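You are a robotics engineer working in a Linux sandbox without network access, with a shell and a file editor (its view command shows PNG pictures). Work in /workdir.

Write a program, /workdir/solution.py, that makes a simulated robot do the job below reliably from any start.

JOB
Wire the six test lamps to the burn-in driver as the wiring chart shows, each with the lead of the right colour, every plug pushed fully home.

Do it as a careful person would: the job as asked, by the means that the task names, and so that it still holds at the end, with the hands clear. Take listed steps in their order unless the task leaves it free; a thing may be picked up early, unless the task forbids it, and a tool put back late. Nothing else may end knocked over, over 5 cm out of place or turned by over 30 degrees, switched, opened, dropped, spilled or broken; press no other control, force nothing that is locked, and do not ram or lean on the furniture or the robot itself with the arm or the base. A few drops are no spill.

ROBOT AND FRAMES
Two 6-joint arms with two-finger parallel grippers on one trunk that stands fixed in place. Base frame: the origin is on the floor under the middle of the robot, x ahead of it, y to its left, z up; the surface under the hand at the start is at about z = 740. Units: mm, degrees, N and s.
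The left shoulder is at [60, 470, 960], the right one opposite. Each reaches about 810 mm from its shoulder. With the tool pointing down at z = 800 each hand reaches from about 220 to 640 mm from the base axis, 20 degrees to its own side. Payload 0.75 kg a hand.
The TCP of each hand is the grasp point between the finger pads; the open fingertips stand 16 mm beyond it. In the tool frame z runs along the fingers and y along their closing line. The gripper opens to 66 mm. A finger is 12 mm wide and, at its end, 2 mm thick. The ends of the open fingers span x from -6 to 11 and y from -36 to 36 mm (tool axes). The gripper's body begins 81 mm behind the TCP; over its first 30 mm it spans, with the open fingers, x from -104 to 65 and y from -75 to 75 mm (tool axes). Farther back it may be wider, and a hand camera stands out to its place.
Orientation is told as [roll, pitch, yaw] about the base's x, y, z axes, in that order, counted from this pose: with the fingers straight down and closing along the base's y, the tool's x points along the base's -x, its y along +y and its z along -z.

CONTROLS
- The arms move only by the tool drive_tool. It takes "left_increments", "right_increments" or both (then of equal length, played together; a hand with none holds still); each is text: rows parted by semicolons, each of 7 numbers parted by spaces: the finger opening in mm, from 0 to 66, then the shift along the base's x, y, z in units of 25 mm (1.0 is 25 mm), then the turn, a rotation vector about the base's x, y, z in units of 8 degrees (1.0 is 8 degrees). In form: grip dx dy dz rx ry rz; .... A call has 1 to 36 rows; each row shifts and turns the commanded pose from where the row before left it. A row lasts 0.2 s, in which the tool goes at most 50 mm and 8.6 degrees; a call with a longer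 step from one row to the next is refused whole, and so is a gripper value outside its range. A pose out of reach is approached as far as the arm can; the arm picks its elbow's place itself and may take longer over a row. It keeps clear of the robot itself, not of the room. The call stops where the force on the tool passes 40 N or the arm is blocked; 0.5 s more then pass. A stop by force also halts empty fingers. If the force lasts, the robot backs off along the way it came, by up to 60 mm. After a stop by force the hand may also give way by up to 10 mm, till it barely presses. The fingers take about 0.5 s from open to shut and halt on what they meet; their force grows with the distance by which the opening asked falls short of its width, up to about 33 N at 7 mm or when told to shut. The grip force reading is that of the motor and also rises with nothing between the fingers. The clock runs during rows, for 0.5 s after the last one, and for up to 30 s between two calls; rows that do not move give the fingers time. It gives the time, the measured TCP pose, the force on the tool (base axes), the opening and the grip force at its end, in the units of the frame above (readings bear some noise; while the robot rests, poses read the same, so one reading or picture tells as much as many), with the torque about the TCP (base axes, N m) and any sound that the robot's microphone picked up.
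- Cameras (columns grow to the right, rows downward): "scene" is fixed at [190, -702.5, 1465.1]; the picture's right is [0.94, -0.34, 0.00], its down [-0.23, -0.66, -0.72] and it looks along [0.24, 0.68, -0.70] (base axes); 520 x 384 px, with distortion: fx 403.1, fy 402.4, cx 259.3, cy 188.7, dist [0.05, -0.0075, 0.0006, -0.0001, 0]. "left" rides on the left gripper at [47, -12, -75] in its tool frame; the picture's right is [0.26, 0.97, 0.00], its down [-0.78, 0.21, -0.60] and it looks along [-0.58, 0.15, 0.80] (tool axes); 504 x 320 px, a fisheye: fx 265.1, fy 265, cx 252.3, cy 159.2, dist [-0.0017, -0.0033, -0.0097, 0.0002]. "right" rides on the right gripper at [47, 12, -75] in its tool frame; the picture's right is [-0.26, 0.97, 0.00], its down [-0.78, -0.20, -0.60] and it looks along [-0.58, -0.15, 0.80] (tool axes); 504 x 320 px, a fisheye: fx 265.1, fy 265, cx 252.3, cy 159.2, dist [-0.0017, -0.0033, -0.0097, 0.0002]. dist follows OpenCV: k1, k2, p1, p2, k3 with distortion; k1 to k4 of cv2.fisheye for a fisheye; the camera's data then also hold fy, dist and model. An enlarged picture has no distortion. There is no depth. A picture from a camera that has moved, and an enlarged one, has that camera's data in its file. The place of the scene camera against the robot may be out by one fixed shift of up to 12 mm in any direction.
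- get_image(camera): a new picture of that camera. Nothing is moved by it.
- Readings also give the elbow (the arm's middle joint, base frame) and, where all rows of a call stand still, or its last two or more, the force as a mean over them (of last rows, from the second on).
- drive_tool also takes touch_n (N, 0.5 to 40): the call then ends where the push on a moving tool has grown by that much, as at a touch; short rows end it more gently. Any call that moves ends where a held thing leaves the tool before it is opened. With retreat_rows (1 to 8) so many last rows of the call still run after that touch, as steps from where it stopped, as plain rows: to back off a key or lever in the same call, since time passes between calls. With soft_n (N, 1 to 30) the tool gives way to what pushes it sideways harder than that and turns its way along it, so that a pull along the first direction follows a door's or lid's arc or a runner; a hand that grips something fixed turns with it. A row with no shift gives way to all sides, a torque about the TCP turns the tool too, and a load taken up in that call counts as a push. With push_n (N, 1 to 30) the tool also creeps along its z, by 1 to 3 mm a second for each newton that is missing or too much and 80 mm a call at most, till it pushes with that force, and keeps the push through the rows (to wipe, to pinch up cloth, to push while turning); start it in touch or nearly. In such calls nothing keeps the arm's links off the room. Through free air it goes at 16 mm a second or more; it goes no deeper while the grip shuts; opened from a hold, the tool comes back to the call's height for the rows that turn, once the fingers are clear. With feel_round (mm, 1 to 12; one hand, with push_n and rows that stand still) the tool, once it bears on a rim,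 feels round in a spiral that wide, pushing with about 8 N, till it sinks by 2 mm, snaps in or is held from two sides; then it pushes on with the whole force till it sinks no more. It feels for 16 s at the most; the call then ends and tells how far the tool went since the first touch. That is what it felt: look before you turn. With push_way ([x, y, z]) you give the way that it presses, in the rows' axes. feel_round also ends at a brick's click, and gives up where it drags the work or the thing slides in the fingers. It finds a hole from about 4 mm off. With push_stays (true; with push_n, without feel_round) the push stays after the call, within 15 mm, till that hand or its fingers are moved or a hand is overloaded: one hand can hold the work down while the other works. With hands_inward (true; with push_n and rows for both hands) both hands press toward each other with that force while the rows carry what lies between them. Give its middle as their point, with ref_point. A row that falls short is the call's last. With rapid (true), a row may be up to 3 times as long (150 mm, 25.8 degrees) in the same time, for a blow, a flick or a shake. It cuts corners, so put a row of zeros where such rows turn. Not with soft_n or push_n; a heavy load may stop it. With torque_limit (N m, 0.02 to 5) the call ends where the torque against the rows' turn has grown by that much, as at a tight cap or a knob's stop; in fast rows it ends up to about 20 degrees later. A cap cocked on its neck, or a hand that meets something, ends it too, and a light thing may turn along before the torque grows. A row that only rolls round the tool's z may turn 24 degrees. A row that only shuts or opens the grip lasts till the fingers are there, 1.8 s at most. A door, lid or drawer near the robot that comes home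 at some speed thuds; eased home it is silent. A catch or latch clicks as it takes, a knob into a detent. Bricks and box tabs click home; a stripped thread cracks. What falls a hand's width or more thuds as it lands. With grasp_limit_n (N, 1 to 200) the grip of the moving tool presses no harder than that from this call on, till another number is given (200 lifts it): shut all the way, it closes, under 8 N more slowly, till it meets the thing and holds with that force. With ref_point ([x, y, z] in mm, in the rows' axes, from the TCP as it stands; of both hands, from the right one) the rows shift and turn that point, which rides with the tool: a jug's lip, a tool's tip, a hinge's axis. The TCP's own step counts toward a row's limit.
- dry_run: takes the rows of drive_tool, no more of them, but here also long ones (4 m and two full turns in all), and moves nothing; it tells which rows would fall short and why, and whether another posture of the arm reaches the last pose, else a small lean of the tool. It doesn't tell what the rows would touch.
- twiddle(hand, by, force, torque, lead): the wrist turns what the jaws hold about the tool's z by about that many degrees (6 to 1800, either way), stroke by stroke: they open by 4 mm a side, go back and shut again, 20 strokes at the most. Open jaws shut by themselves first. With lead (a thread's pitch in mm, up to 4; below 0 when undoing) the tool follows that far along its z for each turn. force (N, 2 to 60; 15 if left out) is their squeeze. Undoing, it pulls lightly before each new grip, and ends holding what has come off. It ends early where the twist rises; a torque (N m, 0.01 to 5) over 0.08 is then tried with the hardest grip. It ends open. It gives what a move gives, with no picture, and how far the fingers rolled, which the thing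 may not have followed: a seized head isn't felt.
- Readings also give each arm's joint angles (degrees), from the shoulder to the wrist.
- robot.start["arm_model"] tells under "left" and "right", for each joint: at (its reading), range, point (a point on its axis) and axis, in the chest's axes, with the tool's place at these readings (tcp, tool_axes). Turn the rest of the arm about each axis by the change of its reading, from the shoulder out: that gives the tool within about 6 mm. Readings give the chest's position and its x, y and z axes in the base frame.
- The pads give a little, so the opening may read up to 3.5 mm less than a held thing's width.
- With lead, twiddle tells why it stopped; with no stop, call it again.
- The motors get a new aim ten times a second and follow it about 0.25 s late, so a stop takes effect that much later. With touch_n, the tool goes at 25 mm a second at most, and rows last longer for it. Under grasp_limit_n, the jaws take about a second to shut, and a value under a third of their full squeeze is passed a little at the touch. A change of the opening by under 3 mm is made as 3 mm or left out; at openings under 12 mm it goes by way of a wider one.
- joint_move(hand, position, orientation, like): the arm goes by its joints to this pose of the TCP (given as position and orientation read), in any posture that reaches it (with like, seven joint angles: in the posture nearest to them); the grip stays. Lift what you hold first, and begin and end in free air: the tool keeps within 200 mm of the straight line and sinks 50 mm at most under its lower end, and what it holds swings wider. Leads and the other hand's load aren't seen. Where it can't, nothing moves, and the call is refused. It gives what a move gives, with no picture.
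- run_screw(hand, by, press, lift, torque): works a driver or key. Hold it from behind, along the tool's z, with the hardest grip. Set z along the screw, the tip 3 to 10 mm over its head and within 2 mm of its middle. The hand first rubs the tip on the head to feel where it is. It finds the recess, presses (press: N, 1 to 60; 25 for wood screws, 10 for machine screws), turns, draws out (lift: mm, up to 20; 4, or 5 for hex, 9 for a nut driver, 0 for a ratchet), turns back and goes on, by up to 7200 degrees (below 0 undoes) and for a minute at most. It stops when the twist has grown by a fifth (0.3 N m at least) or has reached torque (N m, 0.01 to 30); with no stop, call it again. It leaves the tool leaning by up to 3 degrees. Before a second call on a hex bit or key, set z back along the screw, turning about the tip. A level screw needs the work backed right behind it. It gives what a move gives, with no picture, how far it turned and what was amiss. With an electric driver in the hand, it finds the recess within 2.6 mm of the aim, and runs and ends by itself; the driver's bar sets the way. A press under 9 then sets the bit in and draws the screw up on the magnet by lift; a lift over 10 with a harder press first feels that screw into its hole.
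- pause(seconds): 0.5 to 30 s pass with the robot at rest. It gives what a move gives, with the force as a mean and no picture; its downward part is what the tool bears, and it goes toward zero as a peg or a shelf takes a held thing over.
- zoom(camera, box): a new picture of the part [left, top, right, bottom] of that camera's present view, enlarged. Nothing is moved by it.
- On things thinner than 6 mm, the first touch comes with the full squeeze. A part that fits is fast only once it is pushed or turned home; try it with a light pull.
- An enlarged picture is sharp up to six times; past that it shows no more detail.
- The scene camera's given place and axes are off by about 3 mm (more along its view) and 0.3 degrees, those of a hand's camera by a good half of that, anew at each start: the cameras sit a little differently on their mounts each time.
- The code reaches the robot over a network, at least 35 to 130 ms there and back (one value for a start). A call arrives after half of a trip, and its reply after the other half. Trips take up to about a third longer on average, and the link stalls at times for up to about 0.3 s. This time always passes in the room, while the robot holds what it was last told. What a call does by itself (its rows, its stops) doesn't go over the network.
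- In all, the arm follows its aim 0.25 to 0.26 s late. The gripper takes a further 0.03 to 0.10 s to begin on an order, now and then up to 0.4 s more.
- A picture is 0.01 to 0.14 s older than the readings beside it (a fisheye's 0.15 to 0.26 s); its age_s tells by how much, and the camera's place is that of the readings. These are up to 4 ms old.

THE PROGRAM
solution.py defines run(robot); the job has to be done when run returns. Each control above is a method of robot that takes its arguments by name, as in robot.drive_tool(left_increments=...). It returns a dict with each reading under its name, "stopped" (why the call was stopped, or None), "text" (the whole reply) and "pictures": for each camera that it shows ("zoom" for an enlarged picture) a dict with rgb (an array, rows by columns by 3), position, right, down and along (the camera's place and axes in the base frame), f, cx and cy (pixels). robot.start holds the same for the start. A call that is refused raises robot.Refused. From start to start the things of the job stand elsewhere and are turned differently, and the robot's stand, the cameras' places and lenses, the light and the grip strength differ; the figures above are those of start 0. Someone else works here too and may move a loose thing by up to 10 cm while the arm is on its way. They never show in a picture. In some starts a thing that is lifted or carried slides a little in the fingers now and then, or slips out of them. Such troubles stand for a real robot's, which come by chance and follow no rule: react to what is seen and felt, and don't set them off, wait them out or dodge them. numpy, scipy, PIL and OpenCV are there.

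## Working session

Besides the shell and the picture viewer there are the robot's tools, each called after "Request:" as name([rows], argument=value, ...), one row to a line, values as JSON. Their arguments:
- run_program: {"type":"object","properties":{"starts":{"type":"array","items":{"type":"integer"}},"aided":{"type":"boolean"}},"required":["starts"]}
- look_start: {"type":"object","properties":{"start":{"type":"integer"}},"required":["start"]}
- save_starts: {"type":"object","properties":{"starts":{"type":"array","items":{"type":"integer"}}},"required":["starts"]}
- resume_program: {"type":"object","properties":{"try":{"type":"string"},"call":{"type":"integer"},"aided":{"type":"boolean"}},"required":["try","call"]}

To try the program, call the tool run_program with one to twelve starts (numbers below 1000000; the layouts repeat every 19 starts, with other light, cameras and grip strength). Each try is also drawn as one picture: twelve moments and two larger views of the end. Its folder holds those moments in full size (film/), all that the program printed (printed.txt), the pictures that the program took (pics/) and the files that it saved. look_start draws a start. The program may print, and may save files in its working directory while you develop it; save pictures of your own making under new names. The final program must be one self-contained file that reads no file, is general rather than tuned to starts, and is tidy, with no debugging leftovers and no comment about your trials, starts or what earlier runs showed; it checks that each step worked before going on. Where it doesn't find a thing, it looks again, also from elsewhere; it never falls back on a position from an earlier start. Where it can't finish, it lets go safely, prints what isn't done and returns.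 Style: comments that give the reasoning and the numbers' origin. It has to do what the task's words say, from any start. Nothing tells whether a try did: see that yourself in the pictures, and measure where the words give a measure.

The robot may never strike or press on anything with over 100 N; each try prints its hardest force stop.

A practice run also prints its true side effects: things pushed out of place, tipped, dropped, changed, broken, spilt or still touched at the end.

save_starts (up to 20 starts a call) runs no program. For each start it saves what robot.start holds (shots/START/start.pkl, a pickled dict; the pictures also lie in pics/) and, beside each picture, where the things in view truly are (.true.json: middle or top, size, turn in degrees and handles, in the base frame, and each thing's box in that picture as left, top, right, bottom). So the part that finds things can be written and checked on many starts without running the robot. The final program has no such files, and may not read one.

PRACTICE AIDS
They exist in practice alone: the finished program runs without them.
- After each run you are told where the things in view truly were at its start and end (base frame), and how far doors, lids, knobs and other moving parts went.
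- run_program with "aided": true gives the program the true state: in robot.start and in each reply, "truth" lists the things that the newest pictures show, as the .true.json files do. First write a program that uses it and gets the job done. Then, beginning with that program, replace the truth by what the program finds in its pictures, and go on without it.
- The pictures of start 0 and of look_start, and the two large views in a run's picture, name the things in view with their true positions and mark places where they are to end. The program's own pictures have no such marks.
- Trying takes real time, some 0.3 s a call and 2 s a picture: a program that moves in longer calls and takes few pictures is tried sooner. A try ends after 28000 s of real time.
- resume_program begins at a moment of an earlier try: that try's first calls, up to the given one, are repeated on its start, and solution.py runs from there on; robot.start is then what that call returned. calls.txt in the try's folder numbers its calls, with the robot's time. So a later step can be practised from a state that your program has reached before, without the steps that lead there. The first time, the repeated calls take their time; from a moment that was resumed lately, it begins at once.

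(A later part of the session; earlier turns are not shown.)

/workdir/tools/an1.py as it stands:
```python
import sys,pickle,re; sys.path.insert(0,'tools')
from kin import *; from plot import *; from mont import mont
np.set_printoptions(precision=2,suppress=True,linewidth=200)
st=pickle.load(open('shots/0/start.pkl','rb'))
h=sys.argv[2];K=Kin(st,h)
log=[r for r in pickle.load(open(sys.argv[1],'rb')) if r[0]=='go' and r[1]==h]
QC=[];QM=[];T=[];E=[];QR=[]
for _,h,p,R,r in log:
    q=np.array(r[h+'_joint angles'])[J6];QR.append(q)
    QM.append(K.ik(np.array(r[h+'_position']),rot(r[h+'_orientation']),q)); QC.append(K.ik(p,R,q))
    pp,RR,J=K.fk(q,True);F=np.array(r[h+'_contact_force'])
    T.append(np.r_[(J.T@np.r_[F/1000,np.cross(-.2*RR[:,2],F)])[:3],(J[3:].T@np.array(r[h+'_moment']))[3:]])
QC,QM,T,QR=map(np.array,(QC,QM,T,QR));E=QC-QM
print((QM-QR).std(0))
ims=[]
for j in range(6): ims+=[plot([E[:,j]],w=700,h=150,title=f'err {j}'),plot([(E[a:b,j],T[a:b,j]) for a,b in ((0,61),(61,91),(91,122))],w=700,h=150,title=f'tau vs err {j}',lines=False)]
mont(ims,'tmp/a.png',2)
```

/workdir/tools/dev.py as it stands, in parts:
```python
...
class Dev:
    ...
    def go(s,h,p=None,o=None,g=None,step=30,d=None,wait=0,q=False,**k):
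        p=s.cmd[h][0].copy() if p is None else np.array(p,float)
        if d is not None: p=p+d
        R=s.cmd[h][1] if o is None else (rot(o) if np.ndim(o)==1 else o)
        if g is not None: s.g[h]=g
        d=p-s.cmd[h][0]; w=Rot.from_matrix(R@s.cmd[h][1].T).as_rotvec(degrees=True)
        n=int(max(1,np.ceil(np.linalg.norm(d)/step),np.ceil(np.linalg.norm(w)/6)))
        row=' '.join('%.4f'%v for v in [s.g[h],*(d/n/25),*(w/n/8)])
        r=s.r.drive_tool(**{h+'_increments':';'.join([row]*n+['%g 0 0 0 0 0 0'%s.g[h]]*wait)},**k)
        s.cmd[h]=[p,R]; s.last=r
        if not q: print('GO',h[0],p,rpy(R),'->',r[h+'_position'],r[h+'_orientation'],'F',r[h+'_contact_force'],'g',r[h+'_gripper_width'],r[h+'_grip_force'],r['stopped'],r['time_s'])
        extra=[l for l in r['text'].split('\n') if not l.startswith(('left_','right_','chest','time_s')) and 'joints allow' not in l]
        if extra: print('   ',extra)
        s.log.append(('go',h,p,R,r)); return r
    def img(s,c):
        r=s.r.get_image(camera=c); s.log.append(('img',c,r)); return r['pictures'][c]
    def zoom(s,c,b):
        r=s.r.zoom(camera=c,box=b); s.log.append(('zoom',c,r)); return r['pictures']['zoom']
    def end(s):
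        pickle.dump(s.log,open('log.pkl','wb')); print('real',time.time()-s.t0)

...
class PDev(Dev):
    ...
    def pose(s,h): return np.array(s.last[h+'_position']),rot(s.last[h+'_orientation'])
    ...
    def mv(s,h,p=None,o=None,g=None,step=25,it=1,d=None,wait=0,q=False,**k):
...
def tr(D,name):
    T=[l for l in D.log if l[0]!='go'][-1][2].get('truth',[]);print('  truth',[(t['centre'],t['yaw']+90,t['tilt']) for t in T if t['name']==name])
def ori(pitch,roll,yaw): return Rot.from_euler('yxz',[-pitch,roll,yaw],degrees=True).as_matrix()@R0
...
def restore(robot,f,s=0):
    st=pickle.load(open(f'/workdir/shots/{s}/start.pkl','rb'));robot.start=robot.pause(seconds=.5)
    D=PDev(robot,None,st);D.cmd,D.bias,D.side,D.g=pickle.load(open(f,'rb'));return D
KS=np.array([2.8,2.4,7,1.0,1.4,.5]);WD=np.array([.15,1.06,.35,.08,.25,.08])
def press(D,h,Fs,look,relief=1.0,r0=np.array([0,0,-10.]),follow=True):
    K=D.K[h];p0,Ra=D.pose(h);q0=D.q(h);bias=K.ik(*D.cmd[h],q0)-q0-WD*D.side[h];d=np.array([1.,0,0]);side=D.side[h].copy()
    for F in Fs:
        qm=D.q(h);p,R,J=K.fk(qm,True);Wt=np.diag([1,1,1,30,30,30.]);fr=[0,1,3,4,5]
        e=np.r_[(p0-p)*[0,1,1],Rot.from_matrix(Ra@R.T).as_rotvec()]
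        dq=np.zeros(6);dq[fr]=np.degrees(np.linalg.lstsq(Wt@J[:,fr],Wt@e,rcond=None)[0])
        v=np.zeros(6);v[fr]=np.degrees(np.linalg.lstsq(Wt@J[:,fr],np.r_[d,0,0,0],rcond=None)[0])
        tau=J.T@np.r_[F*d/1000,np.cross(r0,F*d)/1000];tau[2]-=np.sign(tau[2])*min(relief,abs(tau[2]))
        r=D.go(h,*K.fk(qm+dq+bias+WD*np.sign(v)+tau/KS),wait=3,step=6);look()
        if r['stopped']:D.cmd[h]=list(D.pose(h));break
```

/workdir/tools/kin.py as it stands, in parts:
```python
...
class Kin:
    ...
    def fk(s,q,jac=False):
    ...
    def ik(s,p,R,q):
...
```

View /workdir/tmp/a.png

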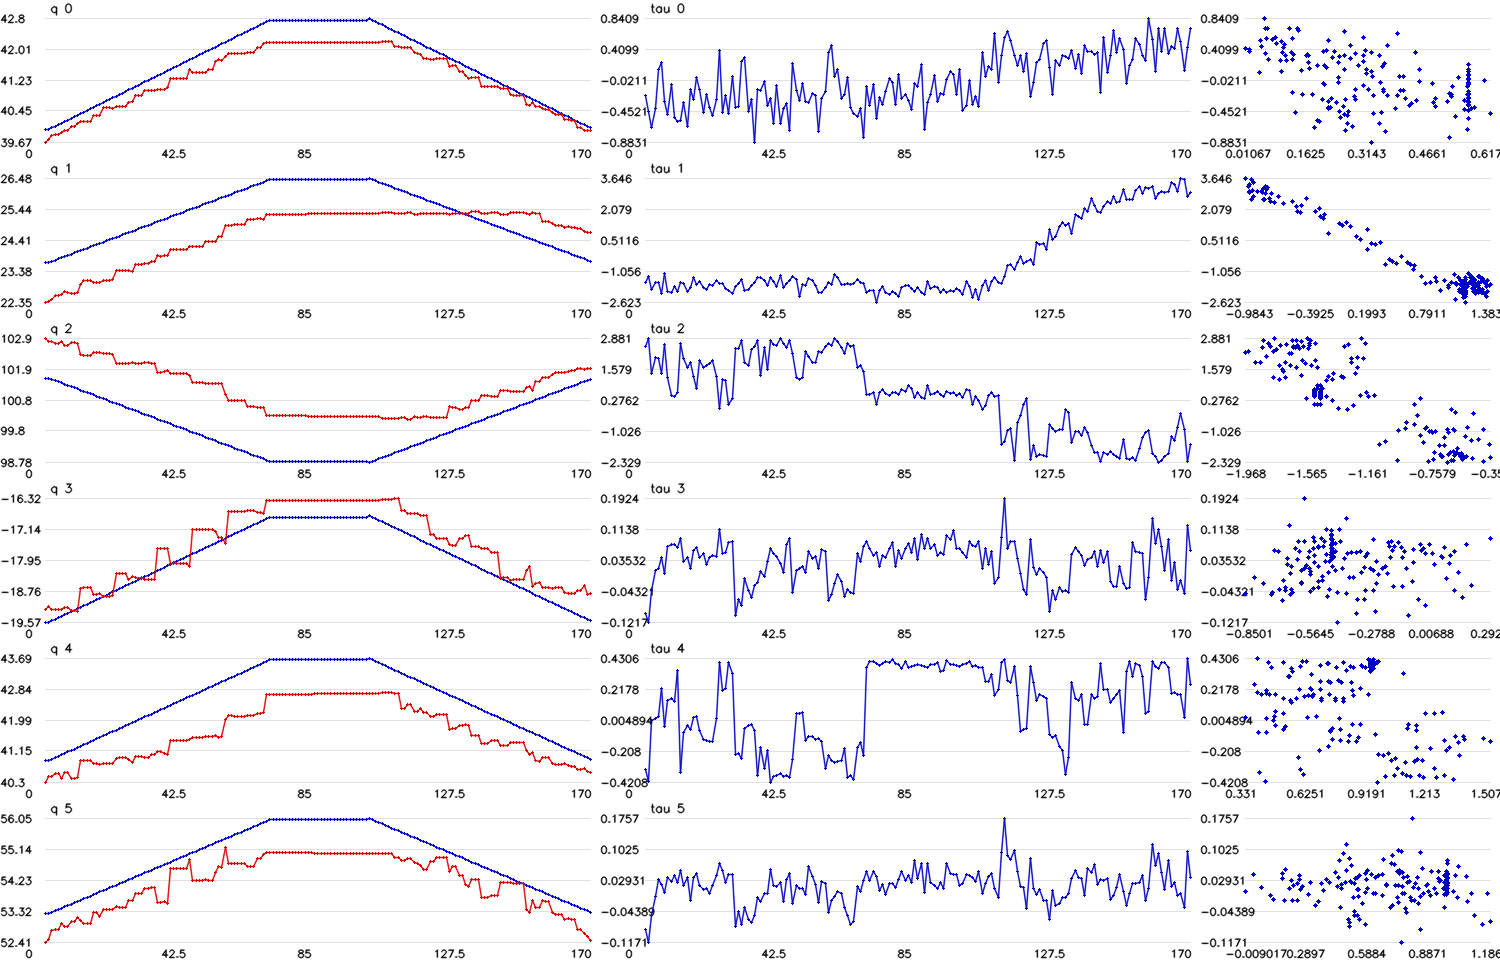

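```bash
cd /workdir; cat > tools/an5.py <<'E'
exec(open('tools/an1.py').read().split('ims=[]')[0])
FR=np.array([.35,2.5,2.1,.08,.38,.03]);TT=[]
for (_,h,p,R,r),e,q in zip(log,E,QM):
    pp,RR,J=K.fk(q,True);F=np.array(r[h+'_contact_force']);M=np.array(r[h+'_moment'])
    t=J.T@np.r_[F/1000,M];TT.append(t)
    r0=np.array([10,0,-10.]);A=np.array([J.T@np.r_[f,np.cross(r0,f)]/1000 for f in np.eye(3)]).T
    w=1/(FR+.15);f=np.linalg.lstsq(A*w[:,None],t*w,rcond=None)[0]
    if np.linalg.norm(f)>5:print(pp[0].round(1),e,t,f)
print(q)
E
python3 tools/an5.py runs/014*/log.pkl right;python3 tools/an5.py runs/014*/log.pkl left; python3 tools/an5.py runs/012*/log.pkl right
```

```text
[0.03 0.04 0.05 0.08 0.06 0.09]
500.5 [-1.34  0.41 -1.73  0.38  0.68 -0.5 ] [ 2.58 -0.32  2.49  0.58  1.31  0.02] [-11.89  -5.82   3.89]
501.9 [-2.27  0.15 -1.99 -0.04  0.51 -0.32] [ 5.08  1.89  5.59  0.96  2.38 -0.11] [-20.28  -8.63   3.62]
503.0 [-3.21 -0.09 -2.28 -0.56  0.36 -0.54] [7.86 2.07 6.1  1.57 2.22 0.08] [-25.04  -6.83   2.71]
505.1 [-3.8  -0.37 -2.26 -0.63  0.33 -0.67] [9.68 2.58 6.63 1.86 2.23 0.11] [-28.49  -6.08   2.31]
505.6 [-4.63 -0.46 -2.44 -0.57 -0.27 -0.79] [10.39  4.62  9.7   2.1   3.4   0.06] [-34.47 -10.38   1.51]
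506.0 [-5.25 -0.59 -2.71 -0.73 -0.2  -0.62] [14.06  3.93  8.25  2.25  2.33 -0.05] [-36.29  -4.26   2.64]
508.1 [-5.81 -0.9  -2.61 -0.54 -0.34 -1.12] [13.71  4.32  9.23  2.56  2.77  0.17] [-38.5   -6.78   1.55]
508.6 [-0.22  0.96 -1.84  1.63  0.77 -1.54] [ 1.14 -2.68  1.33  0.11  1.35 -0.03] [-11.51  -8.64   8.96]
508.8 [-0.19  0.75 -1.69  1.49  0.71 -1.45] [-1.27 -0.03  4.51  0.17  2.51 -0.  ] [-11.12 -13.39   4.71]
479.0 [-0.07 -1.81  0.1   0.81  0.38 -0.52] [ 1.34  0.74 -4.47 -0.12 -3.09  0.03] [12.74 16.36 -6.06]
460.8 [-0.15 -0.43 -0.22 -0.95  0.21  0.79] [ 0.54  0.67 -4.12  0.02 -2.85  0.09] [13.87  7.92 -6.67]
471.2 [ 0.08  1.56 -1.72 -1.54  0.37  2.  ] [0.2  0.65 4.76 0.38 2.65 0.04] [-13.95  -5.59   3.74]
468.2 [ 0.31  1.41 -0.56 -1.22  0.29  1.48] [-0.21 -3.   -3.35 -0.24 -0.92  0.03] [3.18 0.96 5.64]
499.7 [ 0.    1.43 -1.48 -1.08  0.45  1.29] [-0.2   0.54  4.92  0.38  2.45  0.1 ] [-12.6   -5.36   2.31]
521.4 [-0.03  1.22 -1.47 -1.2   0.6   1.41] [-0.08  1.16  5.27  0.37  2.56  0.06] [-12.83  -5.01   1.16]
522.2 [-0.19  0.96 -1.24 -1.88 -0.34  1.7 ] [ 1.48 -1.55  1.34  0.28  1.36 -0.06] [-9.95 -0.9   6.93]
522.4 [-0.52  0.66 -1.46 -2.41 -1.12  1.88] [ 1.59 -0.27  4.71  0.63  2.91  0.04] [-17.63  -3.44   6.13]
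522.5 [-0.91  0.35 -1.77 -2.48 -1.66  1.26] [ 3.26  0.66  6.87  1.04  3.84 -0.02] [-23.99  -2.48   6.35]
522.7 [-1.32 -0.   -1.95 -2.47 -2.33  0.96] [4.81 0.46 7.25 1.59 4.08 0.11] [-27.66  -0.36   6.9 ]
475.3 [ 0.31 -1.41  0.8  -0.05 -0.71  0.26] [ 0.24  0.08 -4.74 -0.23 -2.35  0.05] [12.18  5.83 -4.38]
474.3 [ 0.17 -1.29  0.55  0.37 -0.62 -0.26] [ 0.34  0.82 -3.78 -0.12 -2.38  0.05] [12.54  6.34 -7.13]
[ 27.91  23.21 110.31 -19.56  30.05  43.41]
[0.03 0.03 0.05 0.05 0.05 0.06]
491.6 [ 0.7  -0.22  0.29 -1.12 -1.52  0.55] [ 0.68  2.25  6.78 -0.7   4.24 -0.01] [-17.26  11.08  -2.37]
402.6 [ 0.3  -1.05  0.11 -0.37  0.28  0.54] [ 0.52  0.02 -5.33 -0.33 -3.56  0.06] [ 13.62 -12.3   -4.11]
464.0 [ 0.05 -0.01 -0.77  0.18 -0.07  0.08] [-0.51  0.98  5.37  0.29  3.32 -0.04] [-13.67  10.28   3.73]
468.7 [-0.07 -0.45 -0.03 -0.48 -0.42  0.84] [-0.33  1.16  5.49  0.48  3.23  0.02] [-14.1    9.69   3.82]
473.6 [ 0.37 -2.65  0.53 -0.4  -0.09  0.85] [-0.05  0.97 -3.57 -0.22 -2.09  0.06] [10.42 -6.58 -5.95]
500.7 [-0.14 -0.23 -0.82  0.37  0.7  -0.29] [-0.62  1.94  6.16  0.35  3.08 -0.04] [-12.87   9.1    1.04]
521.6 [-0.23 -0.2  -1.11  0.45  0.94 -0.47] [-0.3   1.13  5.68  0.37  3.08 -0.03] [-13.97   8.58   2.53]
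522.4 [-0.59 -0.59 -0.61 -0.4  -0.18 -0.08] [0.14 0.76 5.72 0.64 3.42 0.1 ] [-16.63   8.93   3.36]
522.6 [-1.06 -0.8  -0.96 -0.96 -0.66  0.54] [ 2.71  2.4  10.18  1.4   5.46 -0.07] [-29.18  10.89   4.83]
473.6 [ 0.13 -1.41  0.68  0.18 -0.28 -0.19] [ 0.2  -0.05 -5.33 -0.38 -2.87  0.07] [13.31 -9.03 -4.5 ]
471.9 [-0.05 -1.26  0.26  0.48  0.01 -0.56] [ 0.64  0.69 -4.72 -0.26 -2.71  0.03] [12.2  -9.31 -5.48]
[ 38.18  28.26  99.6  -21.35  36.62  54.07]
[0.03 0.04 0.04 0.06 0.04 0.07]
500.3 [-0.69  0.59 -1.99  0.78  0.96 -0.81] [ 0.61 -0.12  3.91  0.44  2.39  0.03] [-13.53 -11.81   5.23]
501.4 [-1.28  0.39 -2.22  0.8   0.81 -1.46] [2.01 0.53 3.83 0.72 2.06 0.12] [-14.13  -9.16   3.3 ]
502.5 [-1.69  0.16 -2.18  0.26  0.53 -0.96] [2.93 1.88 7.2  1.1  3.36 0.13] [-21.52 -14.27   3.33]
502.7 [-1.73  0.28 -2.41  0.24  0.63 -1.12] [ 3.73  2.54  8.91  1.17  3.99 -0.  ] [-25.47 -16.51   4.13]
502.7 [-1.75  0.31 -2.45  0.28  0.65 -1.17] [3.57 2.38 8.24 1.16 3.63 0.03] [-23.55 -14.93   3.37]
502.9 [-2.08  0.22 -2.3  -0.05  0.82 -0.64] [ 6.51  0.87  4.45  1.05  1.88 -0.1 ] [-20.85  -6.07   5.03]
503.3 [-2.49  0.05 -2.34 -0.25  0.61 -0.87] [5.53 2.09 7.01 1.47 3.22 0.12] [-25.36 -12.23   3.56]
504.3 [-2.88 -0.15 -2.41 -0.22  0.41 -0.88] [6.82 2.88 8.62 1.78 3.77 0.12] [-30.08 -13.91   3.46]
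[ 48.14  47.21  75.35 -26.19  25.95  74.86]
```

```bash
cd /workdir; sed -i "s/and 'joints allow' not in l\]/and 'joints allow' not in l and 'stop' not in l]/; s/def press(D,h,Fs,look,/def press(D,h,Fs,look,yaw=0,/; s/d=np.array(\[1.,0,0\]);side/d=np.array([np.cos(np.radians(yaw)),np.sin(np.radians(yaw)),0]);side/; s/        if r\['stopped'\]:D.cmd\[h\]=list(D.pose(h));break/&\n        if 'snap' in r['text']:print('SNAP at',F,r.get('heard'));break/" tools/dev.py
cat > solution.py <<'E'
import sys; sys.path.insert(0,'/workdir/tools')
from dev import *
def run(robot):
    D=restore(robot,'/workdir/runs/008_start0/state_a.pkl');h='right';K=D.K[h]
    H=np.array([531.61,-29.46,786.49])
    def look(): D.img(h);tr(D,'blue plug')
    pin=ori(30,0,-2).T@[29,0,-10];o=ori(30,20,2);T=H-o@pin+[0,1,1]
    D.mv(h,d=[-12,0,0],step=3,q=1)
    D.mv(h,T+[-22,0,0],o,step=10,q=1)
    D.mv(h,T+[-8,0,0],o,step=4,it=2,q=1)
    D.mv(h,T+[-3,0,0],o,step=2);look()
    press(D,h,(4,8,12,16,20,24,28,32,36),look,yaw=2)
    D.go(h,g=20,wait=2);look()
    D.end()
E
```

```text
(no output)
```

Request:
resume_program(try="008_start0", call=17, aided=true)

```text
start 0: the program ran to its end; ended at 43 s after 25 calls; force stops 0; side effects: none; picture: runs/016_start0/film.png
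truly, at the start (base frame, mm): red lead middle [332.0, 166.0, 745.0]; red plug middle [446.0, 146.0, 747.0], turned -117.0 degrees; red plug middle [445.0, 91.0, 747.0], turned -116.0 degrees; yellow lead middle [291.0, 231.0, 744.0]; yellow plug middle [430.0, 257.0, 747.0], turned -90.0 degrees; yellow plug middle [395.0, 195.0, 747.0], turned -84.0 degrees; blue lead middle [348.0, 21.0, 743.0]; blue plug middle [473.0, 45.0, 747.0], turned -93.0 degrees; blue plug middle [470.0, -15.0, 747.0], turned -93.0 degrees; white lead middle [271.0, -367.0, 743.0]; white plug middle [387.0, -314.0, 747.0], turned -79.0 degrees; white plug middle [398.0, -373.0, 747.0], turned -79.0 degrees; green lead middle [358.0, -130.0, 743.0]; green plug middle [483.0, -102.0, 747.0], turned -91.0 degrees; green plug middle [480.0, -163.0, 747.0], turned -92.0 degrees; black lead middle [276.0, -220.0, 760.0]
truly, at the end (base frame, mm): red lead middle [332.0, 166.0, 745.0]; red plug middle [446.0, 146.0, 747.0], turned -117.0 degrees; red plug middle [445.0, 91.0, 747.0], turned -116.0 degrees; yellow lead middle [291.0, 231.0, 744.0]; yellow plug middle [430.0, 257.0, 747.0], turned -90.0 degrees; yellow plug middle [395.0, 195.0, 747.0], turned -84.0 degrees; blue lead middle [376.0, -10.0, 754.0]; blue plug middle [473.0, 45.0, 747.0], turned -92.0 degrees; blue plug middle [516.0, -30.0, 786.0], turned -90.0 degrees; white lead middle [271.0, -367.0, 743.0]; white plug middle [387.0, -314.0, 747.0], turned -79.0 degrees; white plug middle [398.0, -373.0, 747.0], turned -79.0 degrees; green lead middle [358.0, -130.0, 743.0]; green plug middle [483.0, -102.0, 747.0], turned -91.0 degrees; green plug middle [480.0, -163.0, 747.0], turned -92.0 degrees; black lead middle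 [276.0, -220.0, 760.0]
MV r [499.8  -33.84 796.54] err [-0.1   0.04  0.06] [22.8, -27.8, -9.1] F [-16.4, -18.5, 3.2] g 12.3 33.3 
  truth [([473.0, 45.0, 747.0], -2.0, 90), ([508.0, -30.0, 786.0], -1.0, 88)]
GO r [509.83 -34.66 800.16] [ 23.21 -28.37  -9.84] -> [500.1, -33.8, 796.7] [22.8, -28.0, -9.1] F [-6.3, -1.4, 3.1] g 12.3 33.4 None 28.5
  truth [([473.0, 45.0, 747.0], -2.0, 90), ([509.0, -30.0, 786.0], -1.0, 89)]
GO r [516.18 -38.15 803.67] [ 23.66 -28.88 -10.41] -> [501.6, -33.7, 796.1] [23.0, -28.1, -9.1] F [-6.5, 2.5, 1.9] g 12.3 32.9 None 30.3
  truth [([473.0, 45.0, 747.0], -2.0, 90), ([510.0, -30.0, 786.0], -1.0, 89)]
GO r [523.6  -41.74 807.3 ] [ 24.2  -29.44 -11.01] -> [502.3, -33.7, 796.2] [23.2, -28.1, -9.0] F [-17.1, -4.6, 2.8] g 12.3 33.3 None 32.0
  truth [([473.0, 45.0, 747.0], -2.0, 90), ([511.0, -30.0, 786.0], 0.0, 89)]
GO r [530.17 -45.37 810.96] [ 24.75 -30.   -11.63] -> [503.5, -33.7, 796.3] [23.5, -28.3, -9.3] F [-21.6, -7.9, 4.4] g 12.3 32.6 None 33.8
  truth [([473.0, 45.0, 747.0], -2.0, 90), ([512.0, -30.0, 785.0], -1.0, 89)]
GO r [537.13 -49.23 814.58] [ 25.37 -30.6  -12.28] -> [503.8, -33.7, 795.9] [23.6, -28.4, -9.1] F [-28.1, -10.5, 3.4] g 12.3 32.9 None 35.5
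  truth [([473.0, 45.0, 747.0], -2.0, 90), ([513.0, -30.0, 785.0], 0.0, 89)]
GO r [543.17 -53.04 818.3 ] [ 25.91 -31.13 -12.92] -> [505.5, -34.0, 796.6] [23.7, -28.8, -9.3] F [-28.4, -8.3, 2.3] g 12.3 32.8 None 37.3
  truth [([473.0, 45.0, 747.0], -2.0, 90), ([514.0, -30.0, 786.0], 0.0, 87)]
GO r [550.44 -57.26 821.86] [ 26.53 -31.74 -13.58] -> [507.0, -33.9, 797.1] [23.9, -29.0, -8.9] F [-28.5, -3.0, 0.6] g 12.3 33.7 None 39.0
  truth [([473.0, 45.0, 747.0], -2.0, 90), ([515.0, -30.0, 786.0], 0.0, 87)]
GO r [557.52 -61.34 825.66] [ 27.24 -32.36 -14.29] -> [508.0, -34.0, 797.5] [24.2, -29.1, -9.3] F [-37.2, -9.3, 2.0] g 12.3 32.7 None 41.0
    ['heard: snap']
  truth [([473.0, 45.0, 747.0], -2.0, 90), ([516.0, -30.0, 786.0], 0.0, 86)]
SNAP at 32 snap
GO r [557.52 -61.34 825.66] [ 27.24 -32.36 -14.29] -> [519.2, -39.4, 801.1] [25.0, -29.9, -10.2] F [-29.9, -5.6, 2.1] g 22.5 6.8 None 42.5
  truth [([473.0, 45.0, 747.0], -2.0, 90), ([516.0, -30.0, 786.0], 0.0, 86)]
real 36.65878653526306
```

```bash
cd /workdir; cat > solution.py <<'E'
import sys; sys.path.insert(0,'/workdir/tools')
from dev import *
def run(robot):
    D=restore(robot,'/workdir/runs/008_start0/state_a.pkl');h='right';K=D.K[h]
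    H=np.array([531.61,-29.46,786.49])
    def look(): D.img(h);tr(D,'blue plug')
    pin=ori(30,0,-2).T@[29,0,-10];o=ori(30,20,2);T=H-o@pin+[0,1,1]
    D.mv(h,d=[-12,0,0],step=3,q=1)
    D.mv(h,T+[-22,0,0],o,step=10,q=1)
    D.mv(h,T+[-8,0,0],o,step=4,it=2,q=1)
    D.mv(h,T+[-3,0,0],o,step=2);look()
    p0,Ra=D.pose(h);q0=D.q(h);bias=K.ik(*D.cmd[h],q0)-q0-WD*D.side[h];tip=p0+Ra@pin;d=np.array([1,.035,0]);side=D.side[h]
    for F,roll in ((6,20),(12,20),(12,24),(12,28),(12,24),(12,20),(12,24),(12,28),(12,24),(12,20)):
        p,R=D.pose(h);qm=D.q(h);x=(p+R@pin)[0];o=ori(30,roll,2)
        q=K.ik(np.r_[x,tip[1:]]-o@pin,o,qm);J=K.fk(q,True)[2];side=np.where(abs(q-qm)>.3,np.sign(q-qm),side)
        off=bias+WD*side+J.T@np.r_[F*d/1000,np.cross([0,0,-10],F*d)/1000]/KS
        D.go(h,*K.fk(qm+off),q=1)
        r=D.go(h,*K.fk(q+off),wait=2);look()
        if r['stopped']:break
    D.end()
E
```

```text
(no output)
```

Request:
resume_program(try="008_start0", call=17, aided=true)

```text
start 0: the program ran to its end; ended at 49 s after 37 calls; force stops 0; side effects: bi blue lead b is still touched; picture: runs/017_start0/film.png
truly, at the start (base frame, mm): red lead middle [332.0, 166.0, 745.0]; red plug middle [446.0, 146.0, 747.0], turned -117.0 degrees; red plug middle [445.0, 91.0, 747.0], turned -116.0 degrees; yellow lead middle [291.0, 231.0, 744.0]; yellow plug middle [430.0, 257.0, 747.0], turned -90.0 degrees; yellow plug middle [395.0, 195.0, 747.0], turned -84.0 degrees; blue lead middle [348.0, 21.0, 743.0]; blue plug middle [473.0, 45.0, 747.0], turned -93.0 degrees; blue plug middle [470.0, -15.0, 747.0], turned -93.0 degrees; white lead middle [271.0, -367.0, 743.0]; white plug middle [387.0, -314.0, 747.0], turned -79.0 degrees; white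 plug middle [398.0, -373.0, 747.0], turned -79.0 degrees; green lead middle [358.0, -130.0, 743.0]; green plug middle [483.0, -102.0, 747.0], turned -91.0 degrees; green plug middle [480.0, -163.0, 747.0], turned -92.0 degrees; black lead middle [276.0, -220.0, 760.0]
truly, at the end (base frame, mm): red lead middle [332.0, 166.0, 745.0]; red plug middle [446.0, 146.0, 747.0], turned -117.0 degrees; red plug middle [445.0, 91.0, 747.0], turned -116.0 degrees; yellow lead middle [291.0, 231.0, 744.0]; yellow plug middle [430.0, 257.0, 747.0], turned -90.0 degrees; yellow plug middle [395.0, 195.0, 747.0], turned -84.0 degrees; blue lead middle [376.0, -9.0, 753.0]; blue plug middle [473.0, 45.0, 747.0], turned -92.0 degrees; blue plug middle [517.0, -30.0, 785.0], turned -90.0 degrees; white lead middle [271.0, -367.0, 743.0]; white plug middle [387.0, -314.0, 747.0], turned -79.0 degrees; white plug middle [398.0, -373.0, 747.0], turned -79.0 degrees; green lead middle [358.0, -130.0, 743.0]; green plug middle [483.0, -102.0, 747.0], turned -91.0 degrees; green plug middle [480.0, -163.0, 747.0], turned -92.0 degrees; black lead middle [276.0, -220.0, 760.0]
MV r [499.8  -33.84 796.54] err [-0.3   0.04 -0.24] [22.7, -27.8, -9.1] F [-16.6, -16.8, 4.9] g 12.3 32.7 
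  truth [([473.0, 45.0, 747.0], -2.0, 90), ([508.0, -30.0, 786.0], -1.0, 88)]
GO r [514.22 -36.39 804.27] [ 23.2  -29.08 -10.15] -> [501.2, -34.0, 796.4] [22.6, -28.4, -8.8] F [-5.0, 1.4, 1.9] g 12.3 32.4 None 28.9
  truth [([473.0, 45.0, 747.0], -2.0, 90), ([510.0, -30.0, 785.0], 0.0, 89)]
GO r [524.71 -41.64 809.61] [ 23.83 -29.66 -11.09] -> [502.1, -34.0, 796.5] [22.6, -28.6, -8.7] F [-21.1, -9.4, 2.2] g 12.3 32.9 None 31.1
  truth [([473.0, 45.0, 747.0], -2.0, 90), ([511.0, -30.0, 786.0], 0.0, 89)]
GO r [527.2  -39.6  829.26] [ 30.26 -29.72 -13.88] -> [503.6, -33.9, 795.8] [27.0, -27.5, -11.2] F [-0.3, 14.7, -6.1] g 12.3 32.7 None 33.3
  truth [([473.0, 45.0, 747.0], -2.0, 90), ([512.0, -30.0, 786.0], -1.0, 88)]
GO r [528.92 -39.9  829.39] [ 34.86 -28.67 -15.99] -> [504.5, -34.3, 795.1] [31.4, -26.3, -12.9] F [-3.8, 9.0, -6.0] g 12.3 33.2 None 35.5
  truth [([473.0, 45.0, 747.0], -2.0, 90), ([513.0, -30.0, 786.0], -2.0, 89)]
GO r [525.85 -39.59 809.58] [ 28.37 -28.84 -12.82] -> [504.8, -34.1, 795.6] [27.0, -27.6, -10.9] F [-24.5, -17.2, 2.6] g 12.3 33.1 None 37.6
  truth [([473.0, 45.0, 747.0], -2.0, 90), ([514.0, -30.0, 785.0], -1.0, 89)]
GO r [526.22 -39.46 809.81] [ 23.76 -29.79 -10.66] -> [505.4, -33.7, 795.9] [22.8, -28.4, -8.7] F [-26.2, -18.7, 2.3] g 12.3 33.3 None 39.9
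  truth [([473.0, 45.0, 747.0], -2.0, 90), ([514.0, -30.0, 785.0], 0.0, 89)]
GO r [530.51 -39.73 829.47] [ 30.27 -29.75 -13.88] -> [506.5, -33.6, 795.4] [26.9, -27.3, -11.2] F [1.0, 16.0, -7.0] g 12.3 32.8 None 42.1
  truth [([473.0, 45.0, 747.0], -2.0, 90), ([515.0, -30.0, 785.0], -1.0, 89)]
GO r [531.84 -40.02 829.59] [ 34.88 -28.7  -15.99] -> [507.9, -34.3, 794.4] [31.3, -26.5, -12.9] F [-1.6, 11.6, -6.3] g 12.3 33.0 None 44.3
    ['heard: snap']
  truth [([473.0, 45.0, 747.0], -2.0, 90), ([517.0, -30.0, 785.0], -1.0, 90)]
GO r [529.29 -39.71 809.71] [ 28.39 -28.85 -12.82] -> [508.2, -34.1, 795.2] [27.2, -27.5, -11.0] F [-25.5, -17.2, 1.9] g 12.3 32.7 None 46.5
  truth [([473.0, 45.0, 747.0], -2.0, 90), ([517.0, -30.0, 785.0], -1.0, 90)]
GO r [529.62 -39.58 809.92] [ 23.78 -29.8  -10.66] -> [508.7, -33.6, 795.7] [22.9, -28.2, -8.8] F [-26.9, -18.7, 1.4] g 12.3 33.1 None 48.6
  truth [([473.0, 45.0, 747.0], -2.0, 90), ([517.0, -30.0, 785.0], 0.0, 90)]
real 49.05054259300232
```

```bash
cd /workdir; cat > solution.py <<'E'
import sys; sys.path.insert(0,'/workdir/tools')
from dev import *
def run(robot):
    D=Dev(robot);rng=np.random.default_rng(int(robot.start['left_position'][0]*10))
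    D.log.append(('start',0,robot.start))
    D.go('left',[330,380,950],[0,0,0],q=1)
    for h,sg,ys in (('right',-1,np.linspace(20,-380,22)),('left',1,np.linspace(-20,300,20))):
        D.go(h,[380,ys[0]+sg*60,960],[0,-35,0],q=1,wait=2);D.img(h);D.zoom(h,[170,120,335,285])
        for i,y in enumerate(ys):
            p=[rng.uniform(390,450),y,rng.uniform(805,860)]
            pitch=rng.uniform(15,40) if abs(y)<150 else rng.uniform(0,20)
            D.go(h,p,ori(pitch,rng.uniform(-15,25)*-sg,rng.uniform(-20,20)),q=1,wait=2,step=40);D.img(h)
            if i%4==1: D.zoom(h,[170,120,335,285])
        for y in ys[::-5]:
            D.go(h,[400,y,880],[0,0,0],q=1,wait=2,step=40);D.img(h)
        D.go(h,[330,sg*380,950],[0,0,0],q=1)
    D.img('scene')
    D.end()
E
```

```text
(no output)
```

Request:
run_program(starts=[0,1,4,8,13,16], aided=true)

```text
start 0: the program ran to its end; ended at 111 s after 123 calls; force stops 0; side effects: none; picture: runs/018_start0/film.png
truly, at the start (base frame, mm): red lead middle [332.0, 166.0, 745.0]; red plug middle [446.0, 146.0, 747.0], turned -117.0 degrees; red plug middle [445.0, 91.0, 747.0], turned -116.0 degrees; yellow lead middle [291.0, 231.0, 744.0]; yellow plug middle [430.0, 257.0, 747.0], turned -90.0 degrees; yellow plug middle [395.0, 195.0, 747.0], turned -84.0 degrees; blue lead middle [348.0, 21.0, 743.0]; blue plug middle [473.0, 45.0, 747.0], turned -93.0 degrees; blue plug middle [470.0, -15.0, 747.0], turned -93.0 degrees; white lead middle [271.0, -367.0, 743.0]; white plug middle [387.0, -314.0, 747.0], turned -79.0 degrees; white plug middle [398.0, -373.0, 747.0], turned -79.0 degrees; green lead middle [358.0, -130.0, 743.0]; green plug middle [483.0, -102.0, 747.0], turned -91.0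 degrees; green plug middle [480.0, -163.0, 747.0], turned -92.0 degrees; black lead middle [276.0, -220.0, 760.0]
truly, at the end (base frame, mm): red lead middle [332.0, 166.0, 745.0]; red plug middle [446.0, 146.0, 747.0], turned -117.0 degrees; red plug middle [445.0, 91.0, 747.0], turned -116.0 degrees; yellow lead middle [291.0, 231.0, 744.0]; yellow plug middle [430.0, 257.0, 747.0], turned -90.0 degrees; yellow plug middle [395.0, 195.0, 747.0], turned -84.0 degrees; blue lead middle [348.0, 21.0, 743.0]; blue plug middle [473.0, 45.0, 747.0], turned -93.0 degrees; blue plug middle [470.0, -15.0, 747.0], turned -93.0 degrees; white lead middle [271.0, -367.0, 743.0]; white plug middle [387.0, -314.0, 747.0], turned -79.0 degrees; white plug middle [398.0, -373.0, 747.0], turned -79.0 degrees; green lead middle [358.0, -130.0, 743.0]; green plug middle [483.0, -102.0, 747.0], turned -91.0 degrees; green plug middle [480.0, -163.0, 747.0], turned -92.0 degrees; black lead middle [276.0, -220.0, 760.0]
    ['left hand out of reach, approached as far as the arm can: row 5 (row 5: joint 2 at its end (1 is at the shoulder); short by 29.0 mm and 5.0 degrees)']
    ["left hand out of reach, approached as far as the arm can: row 1 (row 1: the arm can't take that pose from this posture; short by 4.0 mm and 5.0 degrees)"]
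    ['left hand out of reach, approached as far as the arm can: row 3 (row 3: joint 6 at its end (1 is at the shoulder); short by 8.0 mm and 5.0 degrees)']
    ['left hand out of reach, approached as far as the arm can: row 1 (row 1: joint 6 at its end (1 is at the shoulder); short by 23.0 mm and 6.0 degrees)']
real 119.40333938598633

start 1: the program ran to its end; ended at 110 s after 123 calls; force stops 0; side effects: none; picture: runs/018_start1/film.png
truly, at the start (base frame, mm): red lead middle [294.0, 73.0, 743.0]; red plug middle [402.0, 140.0, 747.0], turned -72.0 degrees; red plug middle [421.0, 84.0, 747.0], turned -72.0 degrees; yellow lead middle [302.0, 297.0, 743.0]; yellow plug middle [420.0, 249.0, 747.0], turned -126.0 degrees; yellow plug middle [385.0, 200.0, 747.0], turned -126.0 degrees; blue lead middle [368.0, 59.0, 747.0]; blue plug middle [493.0, 43.0, 747.0], turned -112.0 degrees; blue plug middle [471.0, -13.0, 747.0], turned -112.0 degrees; white lead middle [362.0, -363.0, 743.0]; white plug middle [480.0, -318.0, 747.0], turned -83.0 degrees; white plug middle [488.0, -378.0, 747.0], turned -83.0 degrees; green lead middle [332.0, -132.0, 743.0]; green plug middle [456.0, -103.0, 747.0], turned -90.0 degrees; green plug middle [455.0, -163.0, 747.0], turned -90.0 degrees; black lead middle [327.0, -273.0, 743.0]
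truly, at the end (base frame, mm): red lead middle [294.0, 73.0, 743.0]; red plug middle [402.0, 140.0, 747.0], turned -72.0 degrees; red plug middle [421.0, 84.0, 747.0], turned -72.0 degrees; yellow lead middle [302.0, 297.0, 743.0]; yellow plug middle [420.0, 249.0, 747.0], turned -126.0 degrees; yellow plug middle [385.0, 200.0, 747.0], turned -126.0 degrees; blue lead middle [368.0, 59.0, 747.0]; blue plug middle [493.0, 43.0, 747.0], turned -112.0 degrees; blue plug middle [471.0, -13.0, 747.0], turned -112.0 degrees; white lead middle [362.0, -363.0, 743.0]; white plug middle [480.0, -318.0, 747.0], turned -83.0 degrees; white plug middle [488.0, -378.0, 747.0], turned -83.0 degrees; green lead middle [332.0, -132.0, 743.0]; green plug middle [456.0, -103.0, 747.0], turned -90.0 degrees; green plug middle [455.0, -163.0, 747.0], turned -90.0 degrees; black lead middle [327.0, -273.0, 743.0]
    ['left hand out of reach, approached as far as the arm can: row 4 (row 4: joint 2 at its end (1 is at the shoulder); short by 10.0 mm and 2.0 degrees)']
real 115.87253379821777

start 4: the program ran to its end; ended at 117 s after 123 calls; force stops 0; side effects: none; picture: runs/018_start4/film.png
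truly, at the start (base frame, mm): red lead middle [318.0, 196.0, 745.0]; red plug middle [434.0, 167.0, 747.0], turned -125.0 degrees; red plug middle [418.0, 107.0, 747.0], turned -124.0 degrees; yellow lead middle [324.0, 213.0, 744.0]; yellow plug middle [434.0, 279.0, 747.0], turned -75.0 degrees; yellow plug middle [444.0, 232.0, 747.0], turned -62.0 degrees; blue lead middle [274.0, -38.0, 743.0]; blue plug middle [390.0, 20.0, 747.0], turned -73.0 degrees; blue plug middle [395.0, -24.0, 747.0], turned -70.0 degrees; white lead middle [331.0, -401.0, 745.0]; white plug middle [433.0, -325.0, 747.0], turned 134.0 degrees; white plug middle [438.0, -373.0, 748.0], turned 89.0 degrees; green lead middle [349.0, -112.0, 743.0]; green plug middle [470.0, -76.0, 747.0], turned -82.0 degrees; green plug middle [474.0, -135.0, 747.0], turned -90.0 degrees; black lead middle [297.0, -259.0, 743.0]
truly, at the end (base frame, mm): red lead middle [318.0, 196.0, 745.0]; red plug middle [434.0, 167.0, 747.0], turned -125.0 degrees; red plug middle [418.0, 107.0, 747.0], turned -124.0 degrees; yellow lead middle [324.0, 213.0, 744.0]; yellow plug middle [434.0, 279.0, 747.0], turned -75.0 degrees; yellow plug middle [444.0, 232.0, 747.0], turned -62.0 degrees; blue lead middle [274.0, -38.0, 743.0]; blue plug middle [390.0, 20.0, 747.0], turned -73.0 degrees; blue plug middle [395.0, -24.0, 747.0], turned -70.0 degrees; white lead middle [331.0, -401.0, 745.0]; white plug middle [433.0, -325.0, 747.0], turned 134.0 degrees; white plug middle [438.0, -373.0, 748.0], turned 89.0 degrees; green lead middle [349.0, -112.0, 743.0]; green plug middle [470.0, -76.0, 747.0], turned -82.0 degrees; green plug middle [474.0, -135.0, 747.0], turned -90.0 degrees; black lead middle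 [297.0, -259.0, 743.0]
real 122.90115094184875

start 8: the program ran to its end; ended at 106 s after 123 calls; force stops 0; side effects: none; picture: runs/018_start8/film.png
truly, at the start (base frame, mm): red lead middle [355.0, 113.0, 743.0]; red plug middle [468.0, 171.0, 747.0], turned -77.0 degrees; red plug middle [482.0, 112.0, 747.0], turned -77.0 degrees; yellow lead middle [305.0, 279.0, 743.0]; yellow plug middle [432.0, 274.0, 747.0], turned -106.0 degrees; yellow plug middle [415.0, 216.0, 747.0], turned -106.0 degrees; blue lead middle [287.0, -7.0, 743.0]; blue plug middle [406.0, 39.0, 747.0], turned -82.0 degrees; blue plug middle [414.0, -21.0, 747.0], turned -82.0 degrees; white lead middle [358.0, -348.0, 743.0]; white plug middle [485.0, -338.0, 747.0], turned -99.0 degrees; white plug middle [475.0, -397.0, 747.0], turned -99.0 degrees; green lead middle [298.0, -145.0, 743.0]; green plug middle [403.0, -73.0, 747.0], turned -69.0 degrees; green plug middle [425.0, -129.0, 747.0], turned -69.0 degrees; black lead middle [345.0, -252.0, 743.0]
truly, at the end (base frame, mm): red lead middle [355.0, 113.0, 743.0]; red plug middle [468.0, 171.0, 747.0], turned -77.0 degrees; red plug middle [482.0, 112.0, 747.0], turned -77.0 degrees; yellow lead middle [305.0, 279.0, 743.0]; yellow plug middle [432.0, 274.0, 747.0], turned -106.0 degrees; yellow plug middle [415.0, 216.0, 747.0], turned -106.0 degrees; blue lead middle [287.0, -7.0, 743.0]; blue plug middle [406.0, 39.0, 747.0], turned -82.0 degrees; blue plug middle [414.0, -21.0, 747.0], turned -82.0 degrees; white lead middle [358.0, -348.0, 743.0]; white plug middle [485.0, -338.0, 747.0], turned -99.0 degrees; white plug middle [475.0, -397.0, 747.0], turned -99.0 degrees;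 green lead middle [298.0, -145.0, 743.0]; green plug middle [403.0, -73.0, 747.0], turned -69.0 degrees; green plug middle [425.0, -129.0, 747.0], turned -69.0 degrees; black lead middle [345.0, -252.0, 743.0]
real 114.70806932449341

start 13: the program ran to its end; ended at 113 s after 123 calls; force stops 0; side effects: none; picture: runs/018_start13/film.png
truly, at the start (base frame, mm): red lead middle [309.0, 159.0, 743.0]; red plug middle [441.0, 148.0, 747.0], turned -109.0 degrees; red plug middle [412.0, 92.0, 747.0], turned -101.0 degrees; yellow lead middle [276.0, 191.0, 744.0]; yellow plug middle [384.0, 257.0, 747.0], turned -72.0 degrees; yellow plug middle [403.0, 200.0, 747.0], turned -71.0 degrees; blue lead middle [346.0, 5.0, 743.0]; blue plug middle [467.0, 45.0, 747.0], turned -85.0 degrees; blue plug middle [472.0, -14.0, 747.0], turned -85.0 degrees; white lead middle [280.0, -415.0, 743.0]; white plug middle [358.0, -315.0, 747.0], turned -51.0 degrees; white plug middle [395.0, -362.0, 747.0], turned -52.0 degrees; green lead middle [346.0, -125.0, 743.0]; green plug middle [465.0, -80.0, 747.0], turned -83.0 degrees; green plug middle [472.0, -140.0, 747.0], turned -83.0 degrees; black lead middle [331.0, -308.0, 743.0]
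truly, at the end (base frame, mm): red lead middle [309.0, 159.0, 743.0]; red plug middle [441.0, 148.0, 747.0], turned -109.0 degrees; red plug middle [412.0, 92.0, 747.0], turned -101.0 degrees; yellow lead middle [276.0, 191.0, 744.0]; yellow plug middle [384.0, 257.0, 747.0], turned -72.0 degrees; yellow plug middle [403.0, 200.0, 747.0], turned -71.0 degrees; blue lead middle [346.0, 5.0, 743.0]; blue plug middle [467.0, 45.0, 747.0], turned -85.0 degrees; blue plug middle [472.0, -14.0, 747.0], turned -85.0 degrees; white lead middle [280.0, -415.0, 743.0]; white plug middle [358.0, -315.0, 747.0], turned -51.0 degrees; white plug middle [395.0, -362.0, 747.0], turned -52.0 degrees; green lead middle [346.0, -125.0, 743.0]; green plug middle [465.0, -80.0, 747.0], turned -83.0 degrees; green plug middle [472.0, -140.0, 747.0], turned -83.0 degrees; black lead middle [331.0, -308.0, 743.0]
    ["left hand out of reach, approached as far as the arm can: row 1 (row 1: the arm can't take that pose from this posture; short by 6.0 mm and 5.0 degrees)"]
    ['left hand out of reach, approached as far as the arm can: row 1 (row 1: joint 6 at its end (1 is at the shoulder); short by 7.0 mm and 2.0 degrees)']
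real 121.32557654380798

start 16: the program ran to its end; ended at 114 s after 123 calls; force stops 0; side effects: none; picture: runs/018_start16/film.png
truly, at the start (base frame, mm): red lead middle [293.0, 131.0, 743.0]; red plug middle [416.0, 165.0, 747.0], turned -88.0 degrees; red plug middle [418.0, 105.0, 747.0], turned -88.0 degrees; yellow lead middle [266.0, 308.0, 743.0]; yellow plug middle [386.0, 267.0, 747.0], turned -122.0 degrees; yellow plug middle [354.0, 216.0, 747.0], turned -122.0 degrees; blue lead middle [356.0, 3.0, 743.0]; blue plug middle [482.0, 25.0, 747.0], turned -94.0 degrees; blue plug middle [478.0, -35.0, 747.0], turned -94.0 degrees; white lead middle [337.0, -350.0, 743.0]; white plug middle [463.0, -335.0, 747.0], turned -97.0 degrees; white plug middle [456.0, -394.0, 747.0], turned -97.0 degrees; green lead middle [358.0, -145.0, 744.0]; green plug middle [472.0, -103.0, 747.0], turned -83.0 degrees; green plug middle [487.0, -144.0, 747.0], turned -83.0 degrees; black lead middle [350.0, -177.0, 745.0]
truly, at the end (base frame, mm): red lead middle [293.0, 131.0, 743.0]; red plug middle [416.0, 165.0, 747.0], turned -88.0 degrees; red plug middle [418.0, 105.0, 747.0], turned -88.0 degrees; yellow lead middle [266.0, 308.0, 743.0]; yellow plug middle [386.0, 267.0, 747.0], turned -122.0 degrees; yellow plug middle [354.0, 216.0, 747.0], turned -122.0 degrees; blue lead middle [356.0, 3.0, 743.0]; blue plug middle [482.0, 25.0, 747.0], turned -94.0 degrees; blue plug middle [478.0, -35.0, 747.0], turned -94.0 degrees; white lead middle [337.0, -350.0, 743.0]; white plug middle [463.0, -335.0, 747.0], turned -97.0 degrees; white plug middle [456.0, -394.0, 747.0], turned -97.0 degrees; green lead middle [358.0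, -145.0, 744.0]; green plug middle [472.0, -103.0, 747.0], turned -83.0 degrees; green plug middle [487.0, -144.0, 747.0], turned -83.0 degrees; black lead middle [350.0, -177.0, 745.0]
    ["left hand out of reach, approached as far as the arm can: row 1 (row 1: the arm can't take that pose from this posture; short by 7.0 mm and 5.0 degrees)"]
    ['left hand out of reach, approached as far as the arm can: row 4 (row 4: joint 6 at its end (1 is at the shoulder); short by 9.0 mm and 6.0 degrees)']
    ['left hand out of reach, approached as far as the arm can: row 1 (row 1: joint 6 at its end (1 is at the shoulder); short by 9.0 mm and 5.0 degrees)']
    ['left hand out of reach, approached as far as the arm can: row 5 (row 5: joint 6 at its end (1 is at the shoulder); short by 2.0 mm and 3.0 degrees)']
real 119.16282391548157
```

```bash
cd /workdir; ls runs
```

```text
002_start0
003_start0
004_start0
005_start0
006_start0
007_start0
008_start0
009_start0
010_start0
011_start0
012_start0
013_start0
014_start0
015_start0
016_start0
017_start0
018_start0
018_start1
018_start13
018_start16
018_start4
018_start8
```

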